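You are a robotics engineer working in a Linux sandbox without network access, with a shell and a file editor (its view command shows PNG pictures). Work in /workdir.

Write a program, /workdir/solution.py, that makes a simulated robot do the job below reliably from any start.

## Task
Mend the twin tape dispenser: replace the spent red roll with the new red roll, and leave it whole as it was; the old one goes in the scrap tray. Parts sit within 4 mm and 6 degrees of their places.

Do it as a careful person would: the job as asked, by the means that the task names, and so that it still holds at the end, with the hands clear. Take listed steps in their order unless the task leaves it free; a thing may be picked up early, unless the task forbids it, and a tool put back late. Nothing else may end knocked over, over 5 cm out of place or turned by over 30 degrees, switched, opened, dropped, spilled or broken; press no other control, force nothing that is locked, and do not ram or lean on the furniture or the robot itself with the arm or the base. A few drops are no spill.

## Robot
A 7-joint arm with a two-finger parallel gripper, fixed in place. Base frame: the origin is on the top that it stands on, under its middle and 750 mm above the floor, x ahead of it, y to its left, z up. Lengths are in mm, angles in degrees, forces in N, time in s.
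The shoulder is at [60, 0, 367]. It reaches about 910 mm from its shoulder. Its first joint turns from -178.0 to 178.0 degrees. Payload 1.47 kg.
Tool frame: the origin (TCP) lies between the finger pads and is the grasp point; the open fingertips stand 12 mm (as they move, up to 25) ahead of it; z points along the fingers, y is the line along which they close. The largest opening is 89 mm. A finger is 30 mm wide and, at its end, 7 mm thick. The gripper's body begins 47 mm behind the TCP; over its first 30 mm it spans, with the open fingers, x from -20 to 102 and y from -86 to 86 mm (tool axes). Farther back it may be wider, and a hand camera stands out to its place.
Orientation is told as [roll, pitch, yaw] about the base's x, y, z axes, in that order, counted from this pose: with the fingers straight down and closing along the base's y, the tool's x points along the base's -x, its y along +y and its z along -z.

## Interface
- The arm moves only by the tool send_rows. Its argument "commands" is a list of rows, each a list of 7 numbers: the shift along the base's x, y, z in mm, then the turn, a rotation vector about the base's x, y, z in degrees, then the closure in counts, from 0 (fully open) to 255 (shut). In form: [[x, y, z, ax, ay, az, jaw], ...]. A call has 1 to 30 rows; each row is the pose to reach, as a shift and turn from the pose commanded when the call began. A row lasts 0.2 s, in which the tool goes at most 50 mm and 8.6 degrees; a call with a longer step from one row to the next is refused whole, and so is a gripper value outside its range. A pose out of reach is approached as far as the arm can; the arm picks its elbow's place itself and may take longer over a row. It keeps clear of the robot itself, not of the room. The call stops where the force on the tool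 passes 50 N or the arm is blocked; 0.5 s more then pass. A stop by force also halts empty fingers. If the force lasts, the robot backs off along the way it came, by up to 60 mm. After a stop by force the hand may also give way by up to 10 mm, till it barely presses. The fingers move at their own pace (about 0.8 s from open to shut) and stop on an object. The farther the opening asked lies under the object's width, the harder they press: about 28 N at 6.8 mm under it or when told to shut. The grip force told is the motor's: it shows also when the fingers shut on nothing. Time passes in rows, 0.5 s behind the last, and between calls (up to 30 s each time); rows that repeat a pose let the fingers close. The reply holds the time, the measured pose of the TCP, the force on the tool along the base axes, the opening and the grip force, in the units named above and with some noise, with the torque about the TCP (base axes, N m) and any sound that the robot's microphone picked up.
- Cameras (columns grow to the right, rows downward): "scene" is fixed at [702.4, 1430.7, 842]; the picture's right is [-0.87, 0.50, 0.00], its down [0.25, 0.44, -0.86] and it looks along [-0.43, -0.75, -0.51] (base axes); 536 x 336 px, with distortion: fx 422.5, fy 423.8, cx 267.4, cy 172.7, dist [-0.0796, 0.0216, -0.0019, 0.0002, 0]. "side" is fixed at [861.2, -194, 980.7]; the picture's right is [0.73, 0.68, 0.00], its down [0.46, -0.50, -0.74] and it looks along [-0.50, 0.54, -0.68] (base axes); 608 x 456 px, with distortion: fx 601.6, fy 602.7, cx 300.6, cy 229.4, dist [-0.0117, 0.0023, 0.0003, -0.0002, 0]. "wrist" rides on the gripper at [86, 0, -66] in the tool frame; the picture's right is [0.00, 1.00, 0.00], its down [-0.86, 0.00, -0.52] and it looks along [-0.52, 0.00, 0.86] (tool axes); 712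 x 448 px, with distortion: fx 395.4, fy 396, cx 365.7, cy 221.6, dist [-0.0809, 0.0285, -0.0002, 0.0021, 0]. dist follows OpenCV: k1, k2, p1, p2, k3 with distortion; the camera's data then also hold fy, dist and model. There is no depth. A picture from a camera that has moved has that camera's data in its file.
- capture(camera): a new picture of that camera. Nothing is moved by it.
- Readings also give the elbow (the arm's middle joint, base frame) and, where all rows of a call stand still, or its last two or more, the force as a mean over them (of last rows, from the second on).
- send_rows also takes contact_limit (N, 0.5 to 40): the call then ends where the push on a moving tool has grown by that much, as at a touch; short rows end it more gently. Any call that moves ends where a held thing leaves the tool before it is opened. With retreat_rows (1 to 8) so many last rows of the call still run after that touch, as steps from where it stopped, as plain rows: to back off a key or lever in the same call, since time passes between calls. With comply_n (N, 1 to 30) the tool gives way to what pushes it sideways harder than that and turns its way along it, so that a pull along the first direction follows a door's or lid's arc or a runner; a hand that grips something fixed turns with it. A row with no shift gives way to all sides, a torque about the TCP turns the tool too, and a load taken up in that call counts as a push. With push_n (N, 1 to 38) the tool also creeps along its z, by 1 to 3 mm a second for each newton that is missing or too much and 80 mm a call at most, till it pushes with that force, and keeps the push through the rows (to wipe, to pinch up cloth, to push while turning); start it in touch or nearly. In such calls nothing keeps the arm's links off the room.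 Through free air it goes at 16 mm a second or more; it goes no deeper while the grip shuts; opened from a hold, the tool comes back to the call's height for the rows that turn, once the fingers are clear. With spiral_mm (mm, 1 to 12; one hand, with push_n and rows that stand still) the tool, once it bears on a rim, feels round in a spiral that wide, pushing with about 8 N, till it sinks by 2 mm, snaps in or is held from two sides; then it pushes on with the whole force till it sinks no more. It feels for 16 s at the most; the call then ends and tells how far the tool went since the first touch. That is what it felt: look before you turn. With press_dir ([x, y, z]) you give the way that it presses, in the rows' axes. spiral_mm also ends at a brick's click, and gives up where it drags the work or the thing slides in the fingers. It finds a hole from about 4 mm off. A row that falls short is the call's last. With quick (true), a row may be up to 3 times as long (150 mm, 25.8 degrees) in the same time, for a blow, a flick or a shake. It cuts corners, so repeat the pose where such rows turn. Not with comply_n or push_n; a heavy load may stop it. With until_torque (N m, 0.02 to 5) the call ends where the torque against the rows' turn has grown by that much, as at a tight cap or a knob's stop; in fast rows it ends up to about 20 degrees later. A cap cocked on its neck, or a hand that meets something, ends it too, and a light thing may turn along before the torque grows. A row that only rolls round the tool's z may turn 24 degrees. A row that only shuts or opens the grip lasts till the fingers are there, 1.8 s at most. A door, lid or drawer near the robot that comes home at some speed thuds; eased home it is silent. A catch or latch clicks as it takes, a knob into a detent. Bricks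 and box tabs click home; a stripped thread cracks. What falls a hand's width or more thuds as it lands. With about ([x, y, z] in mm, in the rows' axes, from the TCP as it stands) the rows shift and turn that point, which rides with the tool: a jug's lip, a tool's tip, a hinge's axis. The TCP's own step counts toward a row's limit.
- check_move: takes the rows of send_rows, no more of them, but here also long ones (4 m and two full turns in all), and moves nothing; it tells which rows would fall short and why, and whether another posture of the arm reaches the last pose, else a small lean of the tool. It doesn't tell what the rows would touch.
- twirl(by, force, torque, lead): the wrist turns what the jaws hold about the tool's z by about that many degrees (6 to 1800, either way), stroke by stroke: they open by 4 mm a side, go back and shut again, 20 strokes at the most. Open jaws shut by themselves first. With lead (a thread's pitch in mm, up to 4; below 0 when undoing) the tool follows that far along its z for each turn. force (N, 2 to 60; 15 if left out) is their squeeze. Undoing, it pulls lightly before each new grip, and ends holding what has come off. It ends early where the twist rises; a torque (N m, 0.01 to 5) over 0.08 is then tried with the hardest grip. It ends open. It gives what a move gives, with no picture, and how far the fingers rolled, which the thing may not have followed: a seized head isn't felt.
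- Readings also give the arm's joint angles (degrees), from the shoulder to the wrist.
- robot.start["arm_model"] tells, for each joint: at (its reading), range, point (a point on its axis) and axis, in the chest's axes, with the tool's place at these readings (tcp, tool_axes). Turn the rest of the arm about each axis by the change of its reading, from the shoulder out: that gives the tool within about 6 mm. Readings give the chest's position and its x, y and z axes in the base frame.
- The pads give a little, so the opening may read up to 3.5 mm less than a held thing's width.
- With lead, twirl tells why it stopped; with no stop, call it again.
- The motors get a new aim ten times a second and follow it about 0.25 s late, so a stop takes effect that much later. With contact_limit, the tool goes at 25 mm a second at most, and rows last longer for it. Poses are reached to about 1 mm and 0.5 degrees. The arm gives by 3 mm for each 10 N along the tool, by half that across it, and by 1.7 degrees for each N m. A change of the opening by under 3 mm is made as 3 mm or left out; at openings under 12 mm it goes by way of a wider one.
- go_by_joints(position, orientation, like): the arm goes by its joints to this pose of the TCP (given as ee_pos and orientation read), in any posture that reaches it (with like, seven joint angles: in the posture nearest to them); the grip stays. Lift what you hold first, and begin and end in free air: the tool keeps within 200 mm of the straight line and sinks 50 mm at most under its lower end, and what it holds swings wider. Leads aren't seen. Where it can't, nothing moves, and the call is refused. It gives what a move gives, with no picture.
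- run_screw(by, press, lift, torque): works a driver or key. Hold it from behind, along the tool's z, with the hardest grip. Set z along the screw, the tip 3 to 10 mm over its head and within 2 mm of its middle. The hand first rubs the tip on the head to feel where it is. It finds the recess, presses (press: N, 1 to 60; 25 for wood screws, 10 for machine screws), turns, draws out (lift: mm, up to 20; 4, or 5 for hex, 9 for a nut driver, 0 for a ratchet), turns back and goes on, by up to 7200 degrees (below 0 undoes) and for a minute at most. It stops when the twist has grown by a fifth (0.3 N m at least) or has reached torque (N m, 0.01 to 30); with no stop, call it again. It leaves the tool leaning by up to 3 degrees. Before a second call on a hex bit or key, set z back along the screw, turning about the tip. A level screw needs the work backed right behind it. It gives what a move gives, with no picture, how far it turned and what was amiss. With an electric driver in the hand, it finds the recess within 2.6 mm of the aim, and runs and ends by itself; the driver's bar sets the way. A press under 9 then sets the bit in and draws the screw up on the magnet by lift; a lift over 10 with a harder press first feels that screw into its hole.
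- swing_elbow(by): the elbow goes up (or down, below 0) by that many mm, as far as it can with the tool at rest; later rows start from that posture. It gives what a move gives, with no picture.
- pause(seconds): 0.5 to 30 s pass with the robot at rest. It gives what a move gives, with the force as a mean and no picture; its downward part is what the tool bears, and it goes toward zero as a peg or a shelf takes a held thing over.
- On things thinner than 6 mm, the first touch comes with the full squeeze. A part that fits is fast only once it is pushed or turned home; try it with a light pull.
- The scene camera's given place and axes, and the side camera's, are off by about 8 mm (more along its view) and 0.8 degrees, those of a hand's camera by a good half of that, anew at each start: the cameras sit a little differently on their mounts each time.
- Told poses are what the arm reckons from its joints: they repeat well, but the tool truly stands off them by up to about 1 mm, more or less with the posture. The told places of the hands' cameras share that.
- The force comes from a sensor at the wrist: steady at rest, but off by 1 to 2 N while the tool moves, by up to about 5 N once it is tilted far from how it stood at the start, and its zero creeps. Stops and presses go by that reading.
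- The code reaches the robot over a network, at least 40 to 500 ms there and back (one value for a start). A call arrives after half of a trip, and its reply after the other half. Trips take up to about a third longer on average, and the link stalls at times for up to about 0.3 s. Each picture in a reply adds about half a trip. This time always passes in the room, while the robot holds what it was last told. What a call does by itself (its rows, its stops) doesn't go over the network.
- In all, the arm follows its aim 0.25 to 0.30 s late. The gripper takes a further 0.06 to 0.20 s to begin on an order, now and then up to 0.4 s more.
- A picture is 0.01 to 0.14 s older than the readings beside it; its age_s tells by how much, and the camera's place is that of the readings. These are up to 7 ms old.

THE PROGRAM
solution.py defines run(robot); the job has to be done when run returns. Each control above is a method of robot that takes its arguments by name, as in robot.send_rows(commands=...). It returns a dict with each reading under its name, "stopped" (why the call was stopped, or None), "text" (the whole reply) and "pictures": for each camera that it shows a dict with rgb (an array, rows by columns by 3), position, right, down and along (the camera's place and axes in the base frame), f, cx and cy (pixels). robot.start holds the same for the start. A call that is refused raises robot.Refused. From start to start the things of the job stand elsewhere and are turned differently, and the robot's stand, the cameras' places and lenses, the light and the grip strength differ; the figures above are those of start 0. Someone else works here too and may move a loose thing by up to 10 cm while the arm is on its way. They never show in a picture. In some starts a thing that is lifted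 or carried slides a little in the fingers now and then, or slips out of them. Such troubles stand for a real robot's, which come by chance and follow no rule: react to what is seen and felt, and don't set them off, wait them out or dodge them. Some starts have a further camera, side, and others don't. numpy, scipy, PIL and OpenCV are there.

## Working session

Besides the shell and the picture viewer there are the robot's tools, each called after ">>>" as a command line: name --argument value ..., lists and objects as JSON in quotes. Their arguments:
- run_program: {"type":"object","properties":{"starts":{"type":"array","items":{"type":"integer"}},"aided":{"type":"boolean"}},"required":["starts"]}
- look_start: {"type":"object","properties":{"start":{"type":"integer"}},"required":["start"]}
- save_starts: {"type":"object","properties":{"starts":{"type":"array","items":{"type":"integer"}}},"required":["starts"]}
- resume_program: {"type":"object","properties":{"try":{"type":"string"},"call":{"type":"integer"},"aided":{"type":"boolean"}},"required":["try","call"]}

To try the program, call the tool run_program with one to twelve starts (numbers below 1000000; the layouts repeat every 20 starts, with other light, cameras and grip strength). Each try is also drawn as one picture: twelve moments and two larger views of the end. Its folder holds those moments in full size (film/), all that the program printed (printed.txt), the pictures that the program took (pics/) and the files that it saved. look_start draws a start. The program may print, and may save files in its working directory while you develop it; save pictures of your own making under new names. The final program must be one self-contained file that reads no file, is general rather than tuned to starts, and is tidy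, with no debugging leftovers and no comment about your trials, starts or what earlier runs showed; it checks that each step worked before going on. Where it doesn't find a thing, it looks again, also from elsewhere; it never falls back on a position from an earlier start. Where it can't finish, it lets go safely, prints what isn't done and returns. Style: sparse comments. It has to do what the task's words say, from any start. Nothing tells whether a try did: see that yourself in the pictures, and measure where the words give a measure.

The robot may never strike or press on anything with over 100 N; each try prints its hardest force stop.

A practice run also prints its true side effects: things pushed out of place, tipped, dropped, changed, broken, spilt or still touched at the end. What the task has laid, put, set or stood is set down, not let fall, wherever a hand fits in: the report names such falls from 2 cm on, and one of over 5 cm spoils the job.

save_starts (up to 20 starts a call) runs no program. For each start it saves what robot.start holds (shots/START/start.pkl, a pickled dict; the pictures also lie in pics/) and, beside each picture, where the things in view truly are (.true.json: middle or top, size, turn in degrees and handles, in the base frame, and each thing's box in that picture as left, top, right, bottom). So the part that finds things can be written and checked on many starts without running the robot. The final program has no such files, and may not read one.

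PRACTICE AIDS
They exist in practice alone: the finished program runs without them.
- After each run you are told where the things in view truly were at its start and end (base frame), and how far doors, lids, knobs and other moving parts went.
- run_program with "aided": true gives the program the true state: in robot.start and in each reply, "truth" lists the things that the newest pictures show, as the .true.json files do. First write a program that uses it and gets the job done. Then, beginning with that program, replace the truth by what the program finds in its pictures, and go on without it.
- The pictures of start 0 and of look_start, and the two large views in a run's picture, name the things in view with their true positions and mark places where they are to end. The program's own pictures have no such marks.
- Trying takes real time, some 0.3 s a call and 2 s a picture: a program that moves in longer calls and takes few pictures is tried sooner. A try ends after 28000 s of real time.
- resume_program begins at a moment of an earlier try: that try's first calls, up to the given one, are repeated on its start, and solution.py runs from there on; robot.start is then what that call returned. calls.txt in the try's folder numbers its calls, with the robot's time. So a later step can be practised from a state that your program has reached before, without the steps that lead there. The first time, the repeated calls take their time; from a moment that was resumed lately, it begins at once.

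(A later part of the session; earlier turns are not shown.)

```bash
_wrap(Bench, 'choose', lambda s, r, t, g: 'az %.0f lean %.0f then %s' % (wrap(bearing(r.R[:, 1]) + 90 - s.yaw), elevation(r.R[:, 0]), np.array(r.then) if r.then else None))
_wrap(Bench, 'take', lambda s, r, t, g: '%s %s w %s %s' % (s.in_hand.p, _err(s, t), s.arm.width, _Q[-1:]))
_wrap(Arm, 'feel', lambda s, r, p, *a: '%s short %s f %s' % (r, s.pos - p, s.force) if r else '')
_wrap(Arm, 'press', lambda s, r, *a: '%s %s' % (r, s.pos))
_Q = []; _fit = fit
def fit(*a, **k):
    r = _fit(*a, **k); _Q.append(round(float(r[1]), 2)); return r
_attempt = attempt
def attempt(job, step):
    global JOB; JOB = job
    log(step.__name__.upper(), job.robot.n, job.robot.t)
    def logged():
        try: step()
        except (Trouble, job.robot.Refused) as e:
            log('!! TROUBLE', job.robot.n, job.robot.t, e, [f.name for f in _tb.extract_tb(e.__traceback__) if f.name not in ('g', 'logged')]); raise
    logged.__name__ = step.__name__
    return _attempt(job, logged)
_run = run
def run(robot):
    t0 = _time.process_time(); _run(_Rec(robot)); log('cpu', _time.process_time() - t0)
E
cat > build.sh <<'E'
#!/bin/bash
# build.sh [final]
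cd /workdir; cat dev/src/*.py > solution.py
[ "$1" = final ] || cat dev/debug.py >> solution.py
python3 -m py_compile solution.py && rm -rf __pycache__; wc -l solution.py
E
chmod +x build.sh; ./build.sh; python3 -m pyflakes /workdir/solution.py 2>&1 | head
```

```text
1409 solution.py
python3.13: No module named pyflakes
```

>>> run_program --starts '[106]' --aided true

```text
start 106: the program ran to its end; ended at 10 s after 24 calls; force stops 0; side effects: none; picture: runs/027_start106/film.png
truly, at the start (base frame, mm): ribbed spool middle [441.0, -30.0, 54.0], turned -26.0 degrees; ribbed spool middle [379.0, -30.0, 54.0], turned -23.0 degrees; green roll middle [441.0, -30.0, 54.0], turned -26.0 degrees; spool clip middle [441.0, -30.0, 74.0], turned 0.0 degrees; red roll middle [295.0, -97.0, 20.0], turned 78.0 degrees; spool clip middle [379.0, -30.0, 74.0], turned 0.0 degrees; dust hood middle [410.0, -29.0, 77.0], turned 0.0 degrees; spent red roll middle [379.0, -30.0, 54.0], turned -23.0 degrees; scrap tray top [572.0, -40.0, 14.0], turned 0.0 degrees; twin tape dispenser middle [410.0, -50.0, 37.0], turned 0.0 degrees; tape work board middle [430.0, -30.0, 5.0], turned 0.0 degrees; scrap tray middle [572.0, -40.0, 24.0], turned 0.0 degrees
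truly, at the end (base frame, mm): ribbed spool middle [441.0, -30.0, 54.0], turned -26.0 degrees; ribbed spool middle [379.0, -30.0, 54.0], turned -23.0 degrees; green roll middle [441.0, -30.0, 54.0], turned -26.0 degrees; spool clip middle [441.0, -30.0, 74.0], turned 0.0 degrees; red roll middle [295.0, -97.0, 20.0], turned 78.0 degrees; spool clip middle [379.0, -30.0, 74.0], turned 0.0 degrees; dust hood middle [410.0, -29.0, 77.0], turned 0.0 degrees; spent red roll middle [379.0, -30.0, 54.0], turned -23.0 degrees; scrap tray top [572.0, -40.0, 14.0], turned 0.0 degrees; twin tape dispenser middle [410.0, -50.0, 37.0], turned 0.0 degrees; tape work board middle [430.0, -30.0, 5.0], turned 0.0 degrees; scrap tray middle [572.0, -40.0, 24.0], turned 0.0 degrees
survey_bench: there is no free way for the hand
survey_bench: there is no free way for the hand
survey_bench: there is no free way for the hand
survey_bench: there is no free way for the hand
survey_bench: there is no free way for the hand
survey_bench: there is no free way for the hand
Stopped, since there is no free way for the hand. Not done: find the things; take off the hood; take off the clip; take the spent roll off its spool; click the new roll onto the spool; seat the new roll; put the clip back; leave the spent roll in the tray; put the hood back; bring the hand clear.
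```

```bash
cd /workdir; wc -l dev/src/*.py dev/debug.py dev/proto.py; cat dev/build.sh; cat dev/src/a_head.py dev/src/b_shapes.py
```

```text
   59 dev/src/a_head.py
  177 dev/src/b_shapes.py
  231 dev/src/c_vision.py
  172 dev/src/d_arm.py
  351 dev/src/e_bench.py
  345 dev/src/f_job.py
   74 dev/debug.py
  245 dev/proto.py
 1654 total
#!/bin/bash
# build.sh [final]
cd /workdir; cat dev/src/*.py > solution.py
[ "$1" = final ] || cat dev/debug.py >> solution.py
python3 -m py_compile solution.py && rm -rf __pycache__; wc -l solution.py
"""Replace the spent red roll of the twin tape dispenser.

Bench frame: origin under the dispenser's middle, X along the axles toward the tray, Y to the back.
A hand pose is told by az, the side that its camera is on, and lean (above 0 the camera is on top).
"""
from collections import namedtuple

import cv2
import numpy as np
from scipy.optimize import least_squares
from scipy.spatial.transform import Rotation

X, Y, UP = np.eye(3)
FINGERS_DOWN = np.diag([-1.0, 1.0, -1.0])
FULL_OPENING = 88.9


class Trouble(Exception):
    """A step did not work."""


def turn(vector):
    return Rotation.from_rotvec(np.asarray(vector, float), degrees=True).as_matrix()


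def turn_vector(R):
    return Rotation.from_matrix(R).as_rotvec(degrees=True)


def wrap(angle):
    return (angle + 180) % 360 - 180


def unit(v):
    return v / np.maximum(np.linalg.norm(v, axis=-1, keepdims=True), 1e-9)


def bearing(v):
    return np.degrees(np.arctan2(v[1], v[0]))


def elevation(v):
    return np.degrees(np.arcsin(np.clip(v[2], -1, 1)))


def aim(az, lean=0.0):
    return turn(UP * (az - 180)) @ turn(Y * lean) @ FINGERS_DOWN


def pointing(az, rise):
    """Axes whose z has this bearing and elevation."""
    return turn(UP * az) @ turn(Y * (90 - rise))


def fingertip(opening):
    """How far the fingertips stand ahead of the TCP."""
    return np.interp(opening, [0, 20, 40, 55, 70, 89], [25, 25.3, 24.2, 22.1, 18.5, 12])


# ---------------------------------------------------------------- shapes

RED, ORANGE, YELLOW, GREEN, BLUE, BLACK, PLAIN, UNKNOWN = range(8)
Solid = namedtuple("Solid", "colour lo hi round sharp")


def block(colour, x, y, z, sharp=True):
    lo, hi = np.sort(np.array([x, y, z], float), axis=1).T
    return Solid(colour, lo, hi, False, sharp)


def disc(colour, radius, z, sharp=True):
    return block(colour, (-radius, radius), (-radius, radius), z, sharp)._replace(round=True)


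def roll_shape(colour, radius):
    return [disc(colour, radius, (-9.5, 9.5)), disc(PLAIN, 16.6, (-9.55, 9.55))]


def lane_marks(colour, x):
    return [block(colour, (x - 13, x + 13), (-37.9, -28.9), (46.8, 47)),
            block(PLAIN, (x - 14, x + 14), (-59.4, -50.4), (54, 59)),
            block(colour, (x - 14, x + 14), (-60.5, -59.4), (28, 48), False)]


def finger_shape(opening):
    tip, w = fingertip(opening), opening / 2
    tiers = [((-0.5, 9), (-14, 0.5)), ((-0.5, 16), (-34, -14)), ((-3, 40), (-75, -34))]
    return [block(UNKNOWN, (-16, 16), side * (w + np.array(y)), tip + np.array(z), False)
            for y, z in tiers for side in (-1, 1)]


def both_sides(colour, x, y, z, sharp=True):
    return [block(colour, side * np.array(x), y, z, sharp) for side in (-1, 1)]


NEW_ROLL, SPENT_ROLL, GREEN_ROLL = roll_shape(RED, 26.9), roll_shape(RED, 18.4), roll_shape(GREEN, 27)
SPOOL = [disc(BLACK, 15, (9.5, 15)), disc(BLACK, 12.5, (-8, 9.5)), disc(BLACK, 2.3, (-24, 24))]
CLIP = ([block(ORANGE, (-24.5, 24.5), (-8.9, 8.9), (10.2, 17.2))]
        + both_sides(ORANGE, (18, 24.5), (-8.9, 8.9), (-9.3, 10.2))
        + both_sides(ORANGE, (18.5, 24), (-2.4, 2.4), (-16, -9.3)))
HOOD = [block(BLUE, (-4.8, 4.8), (-15.4, 15.4), (-7.6, 7.6)),
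        block(PLAIN, (-66, 66), (-35, 35), (-62.3, -7.6), False)]
TRAY = ([block(YELLOW, (-48, 48), (-68, 68), (10, 14), False)]
        + both_sides(YELLOW, (47, 49), (-69, 69), (10, 36), False)
        + both_sides(YELLOW, (47, 50), (-58, 58), (34, 37))
        + [block(YELLOW, (-49, 49), (side * 67, side * 69), (10, 36), False) for side in (-1, 1)]
        + [block(YELLOW, (-38, 38), (side * 67, side * 70), (34, 37)) for side in (-1, 1)])
DISPENSER = ([block(BLUE, (-62, 62), y, (10, top), False)
              for y, top in (((-59.3, -49), 58.8), ((-49, -26), 46.7), ((-26, 53), 20), ((53, 62), 56))]
             + [block(BLUE, x, y, (20, top), False) for x in ((-62, -48), (-14, 14), (48, 62))
                for y, top in (((-26, -6), 52), ((-6, 53), 63))]
             + lane_marks(RED, -31) + lane_marks(GREEN, 31))
DISPENSER_SHUT = DISPENSER[:2] + DISPENSER[-6:] + both_sides(ORANGE, (6.5, 55.5), (11, 29), (84, 91))
GROUND = [block(PLAIN, (-900, 900), (-900, 900), (-90, 0)), block(PLAIN, (-180, 220), (-75, 115), (0, 10))]
LEAFLET_ROOM = [block(PLAIN, (20, 600), (0, 150), (0, 300))]
ROBOT_STAND = [block(PLAIN, (-130, 135), (-175, 210), (0, 87)), block(PLAIN, (-130, 130), (-70, 70), (0, 420))]

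# Places in the bench frame.
TRAY_PLACE = np.array([162.0, 10.0, 0.0])
AXLE_SEAT, CLIP_SEAT, HANDLE_SEAT = (-31, 20, 54), (-31, 20, 74), (0, 21, 104.3)
OVER_WELL = (-35, 23, 73.5)
HOOD_SPOTS, CLIP_SPOTS = [(275, 62), (275, 30)], [(300, -60), (335, -60)]
TRAY_FLOOR = 14
LEVELS = np.array([0, 10, TRAY_FLOOR, 64])


def cloud(shape, pitch=6):
    """Points all over a shape's surface."""
    parts = []
    for solid in shape:
        ticks = [np.linspace(a, b, 2 + int((b - a) / pitch)) for a, b in zip(solid.lo, solid.hi)]
        q = np.stack(np.meshgrid(*ticks), axis=-1).reshape(-1, 3)
        q = q[((q == solid.lo) | (q == solid.hi)).any(axis=1)]
        if solid.round:
            q[:, :2] *= solid.hi[0] / np.maximum(np.hypot(q[:, :1], q[:, 1:2]), solid.hi[0])
        parts.append(q)
    return np.vstack(parts)


def hand_cloud(opening):
    body = [block(UNKNOWN, (20, 104), (-46, 46), (-90, -47)), block(UNKNOWN, (-48, 48), (-55, 55), (-250, -77))]
    return np.vstack([cloud(finger_shape(opening)), cloud(body, 14)])


class Thing:
    """A shape at a pose."""

    def __init__(self, name, shape, p=None, R=None):
        self.name, self.shape, self.p = name, shape, p
        self.R = np.eye(3) if R is None else R

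    def moved(self, p, R=None):
        return Thing(self.name, self.shape, p, self.R if R is None else R)

    def at(self, x, y, z):
        return self.p + self.R @ [x, y, z]

    @property
    def axis(self):
        return self.R[:, 2]

    @property
    def radius(self):
        return max(np.linalg.norm(np.maximum(-s.lo, s.hi)[int(s.round):]) for s in self.shape if s.sharp)

    @property
    def bottom(self):
        return self.p[2] + (cloud(self.shape) @ self.R[2]).min()

    def gap(self, points):
        """The least distance of some points from the thing; below 0 inside it."""
        q = (points - self.p) @ self.R
        least = np.inf
        for solid in self.shape:
            out = np.maximum(solid.lo - q, q - solid.hi)
            if solid.round:
                out = np.c_[np.hypot(q[:, 0], q[:, 1]) - solid.hi[0], out[:, 2]]
            least = min(least, (np.linalg.norm(np.maximum(out, 0), axis=1) + np.minimum(out.max(axis=1), 0)).min())
        return least


def pierce(shape, o, d):
    """Where rays (components on the first axis) first meet a shape: distance and solid's index."""
    depth = np.full(np.broadcast(o[0], d[0]).shape, np.inf, np.float32)
    index = np.full(depth.shape, -1)
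    d = np.where(np.abs(d) < 1e-6, 1e-6, d)
    for k, solid in enumerate(shape):
        near, far = 0.0, np.inf
        for i in (2,) if solid.round else (0, 1, 2):
            a, b = (solid.lo[i] - o[i]) / d[i], (solid.hi[i] - o[i]) / d[i]
            near, far = np.maximum(near, np.minimum(a, b)), np.minimum(far, np.maximum(a, b))
        if solid.round:
            a, b = d[0] ** 2 + d[1] ** 2, o[0] * d[0] + o[1] * d[1]
            root = np.sqrt(np.maximum(b * b - a * (o[0] ** 2 + o[1] ** 2 - solid.hi[0] ** 2), 0))
            near, far = np.maximum(near, (-b - root) / a), np.minimum(far, (root - b) / a)
        hit = (near < far) & (near < depth)
        depth, index = np.where(hit, near, depth), np.where(hit, k, index)
    return depth, index


def cast(things, origin, rays):
    """Distance and colour of what rays meet first; the colour is -1 where they meet nothing."""
    depth, colour = np.full(len(rays), np.inf), np.full(len(rays), -1)
    for thing in things:
        d, index = pierce(thing.shape, ((origin - thing.p) @ thing.R)[:, None], (rays @ thing.R).T)
        colour = np.where(d < depth, np.array([s.colour for s in thing.shape])[index], colour)
        depth = np.minimum(depth, d)
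    return depth, colour


def outline(solid, eye):
    """Points and tangents along a solid's edges, as seen from a point in its own axes."""
    lo, hi = solid.lo, solid.hi
    lines, points, tangents = [], [], []
    if solid.round:
        r = hi[0]
        angles = np.linspace(0, 2 * np.pi, int(4 * r), endpoint=False)
        ring = np.c_[np.cos(angles), np.sin(angles), 0 * angles]
        points += [ring * r + UP * z for z in (lo[2], hi[2])]
        tangents += [np.cross(UP, ring)] * 2
        spread = np.arccos(min(1, r / max(np.hypot(*eye[:2]), 1e-6)))
        for a in np.radians(bearing(eye)) + np.array([-spread, spread]):
            lines.append((np.array([r * np.cos(a), r * np.sin(a), lo[2]]), 2))
    else:
        for i in range(3):
            for corner in ((0, 0), (0, 1), (1, 0), (1, 1)):
                lines.append((np.where(np.insert(corner, i, 0), hi, lo), i))
    for start, i in lines:
        length = hi[i] - lo[i] - 3
        if length > 0:
            steps = 1.5 + length * (np.arange(n := int(length / 1.5) + 1) + 0.5) / n
            points.append(start + np.outer(steps, np.eye(3)[i]))
            tangents.append(np.tile(np.eye(3)[i], (n, 1)))
    return np.vstack(points), np.vstack(tangents)
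```

```bash
cd /workdir; cat dev/src/c_vision.py
```

```text
# ---------------------------------------------------------------- vision

# Hue range and least saturation. Red takes in orange, because the rolls mirror the tray.
HUES = {RED: (-25, 31, 0.38), ORANGE: (13, 36, 0.42), YELLOW: (36, 62, 0.45),
        GREEN: (95, 175, 0.33), BLUE: (210, 250, 0.3)}


def white_of(rgb):
    """The colour of the brightest large surface, which is the desk."""
    pixels = cv2.blur(rgb, (5, 5))[::4, ::4].reshape(-1, 3).astype(float)
    level = pixels.min(axis=1)
    lo, hi = np.percentile(level, [80, 96])
    return np.median(pixels[(level >= lo) & (level <= hi)], axis=0)


class View:
    """A picture with its colour masks, its camera and, for the hand's camera, the fingers."""

    def __init__(self, picture, white=None, mount=None, fingers=None):
        own = white_of(picture["rgb"])
        white = own if white is None else white * own.min() / white.min()
        self.rgb = cv2.GaussianBlur((picture["rgb"] / white).astype(np.float32), (0, 0), 0.7)
        hue, saturation, value = cv2.split(cv2.cvtColor(self.rgb, cv2.COLOR_RGB2HSV))
        hue = np.where(hue > 300, hue - 360, hue)
        self.masks = np.zeros((UNKNOWN + 1,) + hue.shape, np.uint8)
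        for colour, (lo, hi, least) in HUES.items():
            self.masks[colour] = (hue >= lo) & (hue < hi) & (saturation > least) & (saturation * value > 0.06)
        self.masks[BLACK] = (value < 0.52) & (saturation * value < 0.085)
        self.size = np.array(hue.shape[::-1])
        self.focal = np.array([picture["f"], picture.get("fy", picture["f"])])
        self.centre = np.array([picture["cx"], picture["cy"]])
        self.dist = np.array(picture.get("dist", np.zeros(5)), float)
        self.told = np.array(picture["position"]), np.array([picture[k] for k in ("right", "down", "along")]).T
        self.mount = np.zeros(6) if mount is None else mount
        self.fingers = [fingers] if fingers else []

    def camera(self, mount=None):
        mount = self.mount if mount is None else mount
        origin, axes = self.told
        return origin + axes @ mount[:3], axes @ turn(mount[3:])

    def project(self, points, mount=None):
        origin, axes = self.camera(mount)
        q = (np.atleast_2d(points) - origin) @ axes
        x, y = np.clip(q[:, :2] / np.maximum(q[:, 2:], 1e-3), -2, 2).T
        k1, k2, p1, p2, k3 = self.dist
        r = x * x + y * y
        g = 1 + r * (k1 + r * (k2 + r * k3))
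        bent = np.c_[x * g + 2 * p1 * x * y + p2 * (r + 2 * x * x), y * g + 2 * p2 * x * y + p1 * (r + 2 * y * y)]
        return np.where(r[:, None] < 2.5, bent * self.focal + self.centre, -1e3)

    def rays(self, pixels):
        flat = cv2.undistortPoints(((pixels - self.centre) / self.focal).reshape(-1, 1, 2), np.eye(3), self.dist)
        return unit(np.c_[flat[:, 0], np.ones(len(flat))]) @ self.camera()[1].T

    def inside(self, pixels, margin=0):
        return ((pixels >= margin) & (pixels <= self.size - 1 - margin)).all(axis=-1)

    def has(self, colour, pixels):
        u, v = np.moveaxis(np.clip(np.rint(pixels), 0, self.size - 1).astype(int), -1, 0)
        return self.masks[colour, v, u].astype(np.float32)

    def contour(self, thing, others):
        """Visible points of a thing where its colour changes, with the colours behind and ahead."""
        origin = self.camera()[0]
        pieces = [outline(s, (origin - thing.p) @ thing.R) for s in thing.shape if s.sharp]
        local, along = (np.vstack(part) for part in zip(*pieces))
        points = local @ thing.R.T + thing.p
        pixels = self.project(points)
        normal = unit(self.project(points + along @ thing.R.T * 0.2) - pixels) @ [[0, 1], [-1, 0]]
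        scene = [thing] + list(others) + self.fingers
        side = {k: cast(scene, origin, self.rays(pixels + normal * k))[1] for k in (-3.5, -0.3, 0.3, 3.5)}
        seen = cast(scene, origin, unit(points - origin))[0] > np.linalg.norm(points - origin, axis=1) - 1
        keep = seen & self.inside(pixels, 6) & (side[-0.3] != side[0.3])
        keep &= (side[-3.5] == side[-0.3]) & (side[3.5] == side[0.3])
        keep &= (side[-0.3] != UNKNOWN) & (side[0.3] != UNKNOWN)
        return local[keep], pixels[keep], normal[keep], side[-0.3][keep], side[0.3][keep]

    def edges(self, thing, others, shift):
        """Match a thing's contour to the picture, after sliding it by up to shift pixels."""
        local, pixels, normal, behind, ahead = self.contour(thing, others)

        def contrast(at):
            n, a, b = normal[:, None], behind[:, None], ahead[:, None]
            return sum(self.has(a, at - n * k) - self.has(a, at + n * k)
                       + self.has(b, at + n * k) - self.has(b, at - n * k) for k in (1, 2, 3)) / 3

        if len(local) == 0:
            return local, pixels, normal, 0
        if shift:
            offsets = np.mgrid[-shift:shift + 1:2, -shift:shift + 1:2].reshape(2, -1).T
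            merit = np.minimum(contrast(pixels[:, None] + offsets), 1).mean(axis=0)
            pixels = pixels + offsets[np.argmax(merit - 0.05 * np.hypot(*offsets.T) / shift)]
        steps = np.arange(-6, 7)
        merit = contrast(pixels[:, None] + normal[:, None] * steps[:, None])
        best = np.argmax(merit - 0.02 * np.abs(steps), axis=1)
        found = merit[np.arange(len(best)), best] > 0.6
        pixels = pixels + normal * steps[best, None]
        steps = np.arange(-3.5, 3.6, 0.5)
        line = (pixels[:, None] + normal[:, None] * steps[:, None]).astype(np.float32)
        profile = cv2.remap(self.rgb, line, None, cv2.INTER_LINEAR, borderMode=cv2.BORDER_REPLICATE)
        slope = np.einsum("nsc,nc->ns", np.diff(profile, axis=1), profile[:, -1] - profile[:, 0])
        slope = np.maximum(slope - 0.3 * slope.max(axis=1, keepdims=True), 0) + 1e-12
        pixels = pixels + normal * (slope @ (steps[1:] - 0.25) / slope.sum(axis=1))[:, None]
        return local[found], pixels[found], normal[found], len(found)


def fit(thing, views, others, play, shift=0, axes=None, calibrate=False):
    """Fit a thing's edges to pictures; gives the thing and the share of its edges that match.

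    play holds how far it may shift along and turn about the axes. With calibrate, the mount that
    the views share is fitted too.
    """
    axes = np.eye(3) if axes is None else axes
    mount = views[0].mount
    scale = np.r_[play, [4, 4, 8, 0.5, 0.5, 0.5] if calibrate else []]
    x = np.r_[np.zeros(6), mount / scale[6:] if calibrate else []]

    def placed(x):
        step = x * scale
        return thing.moved(thing.p + axes @ step[:3], turn(axes @ step[3:6]) @ thing.R)

    def misses(x):
        t, m = placed(x), (x * scale)[6:] if calibrate else None
        return np.concatenate([((view.project(local @ t.R.T + t.p, m) - pixels) * normal).sum(axis=1)
                               for view, (local, pixels, normal, _) in zip(views, matches)])

    for k, softness in enumerate((3, 2, 1, 0.7, 0.7)):
        matches = [view.edges(placed(x), others, shift if k < 2 else 0) for view in views]
        for _ in range(3):
            weight = 0.35 / np.sqrt(1 + (misses(x) / softness) ** 2) if k or _ else 0.2
            x = least_squares(lambda x: np.r_[misses(x) * weight, x], x, method="lm", max_nfev=60).x
        if calibrate:
            mount[:] = (x * scale)[6:]
    return placed(x), (np.abs(misses(x)) < 1.5).sum() / max(25, sum(m[3] for m in matches))


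def coverage(thing, views, others, P, R):
    """For many poses of a thing: how many rays show its colours, and how many should but do not."""
    colours = np.array([s.colour for s in thing.shape] + [PLAIN])
    middle = P.mean(axis=0)
    grid = np.mgrid[-1:1:31j, -1:1:31j].reshape(2, -1).T
    grid = grid[np.hypot(*grid.T) <= 1]
    hits, misses = np.zeros(len(P)), np.zeros(len(P))
    for view in views:
        origin = view.camera()[0]
        sight = unit(middle - origin)
        radius = thing.radius + np.percentile(np.linalg.norm(np.cross(P - middle, sight), axis=1), 90)
        pixels = view.project(middle) + grid * 1.15 * radius * view.focal / np.linalg.norm(middle - origin)
        pixels = pixels[view.inside(pixels)]
        if len(pixels) == 0:
            continue
        rays = view.rays(pixels)
        limit, backdrop = cast(list(others) + view.fingers, origin, rays)
        o = np.einsum("ni,nij->jn", origin - P, R)[:, :, None].astype(np.float32)
        depth, index = pierce(thing.shape, o, (rays @ R).transpose(2, 0, 1).astype(np.float32))
        for colour in set(colours) - {PLAIN}:
            drawn = (colours[index] == colour) & (depth < limit + 2) & (backdrop != UNKNOWN)
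            seen = view.has(colour, pixels) > 0
            alike = (backdrop == colour) | (backdrop == ORANGE) & (colour == RED)
            hits += (drawn & seen & ~alike).sum(axis=1) * radius ** 2
            misses += (drawn & ~seen).sum(axis=1) * radius ** 2
    return hits, misses


def likeness(thing, views, others):
    """The share of a thing's expected area that shows its colours."""
    hits, misses = coverage(thing, views, others, thing.p[None], thing.R[None])
    return hits[0] / max(hits[0] + misses[0], 20 * thing.radius ** 2)


def search(thing, views, others, places, turns, spread):
    """The pose that covers the thing's colours best, bred from the given places and turns."""
    random = np.random.default_rng(0)
    P, R = np.repeat(places, len(turns), axis=0), np.tile(turns, (len(places), 1, 1))
    for scale in np.geomspace(1, 0.12, 8):
        hits, misses = coverage(thing, views, others, P, R)
        best = np.argsort(misses - hits)[:10]
        noise = random.normal(size=(200, 6)) * spread * scale
        noise[::20] = 0
        P = np.repeat(P[best], 200 // len(best), axis=0) + noise[:, :3]
        R = turn(noise[:, 3:]) @ np.repeat(R[best], 200 // len(best), axis=0)
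    return thing.moved(P[0], R[0])


def patches(thing, view, others):
    """Rays to the patches of a thing's colour that nothing known accounts for."""
    colour = thing.shape[0].colour
    mask = view.masks[colour] > (view.masks[ORANGE] if colour == RED else 0)
    pixels = np.argwhere(mask[::2, ::2])[:, ::-1] * 2.0
    if len(pixels) == 0:
        return []
    origin = view.camera()[0]
    known = cast(list(others) + view.fingers, origin, view.rays(pixels))[1]
    loose = np.zeros(mask[::2, ::2].shape, np.uint8)
    loose[mask[::2, ::2]] = (known != colour) & (known != UNKNOWN)
    loose = cv2.morphologyEx(loose, cv2.MORPH_OPEN, np.ones((2, 2), np.uint8))
    _, _, stats, middles = cv2.connectedComponentsWithStats(loose)
    found = []
    for area, ray in zip(stats[1:, cv2.CC_STAT_AREA], view.rays(middles * 2)[1:]):
        if ray[2] < -0.3:
            reach = (origin[2] - 20) / -ray[2]
            if 0.15 < area * (2 * reach / view.focal[0] / thing.radius) ** 2 < 6:
                found.append(ray)
    return found


def survey(views):
    """Rough place and yaw of the dispenser, from its blue body and the yellow tray beside it."""
    grid = np.mgrid[-300:900:10, -800:900:10].transpose(1, 2, 0)

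    def spots(colour, z, width):
        best = np.zeros(grid.shape[:2], np.float32)
        for view in views:
            pixels = view.project(np.insert(grid, 2, z, axis=2).reshape(-1, 3)).reshape(grid.shape)
            mask = view.has(colour, pixels) * view.inside(pixels)
            near, far = (cv2.blur(mask, (k * width, k * width)) for k in (1, 3))
            best = np.maximum(best, cv2.GaussianBlur(near - 1.5 * far, (0, 0), 1.5))
        return best

    blue, yellow = spots(BLUE, 40, 15), spots(YELLOW, 24, 11)
    best = 0.0, None, None
    for yaw in range(0, 360, 3):
        step = np.rint(turn(UP * yaw) @ TRAY_PLACE / 10).astype(int)
        pair = blue * np.roll(yellow, -step[:2], axis=(0, 1))
        i, j = np.unravel_index(pair.argmax(), pair.shape)
        if pair[i, j] > best[0]:
            best = pair[i, j], np.r_[grid[i, j], 0.0], yaw
    return best
```

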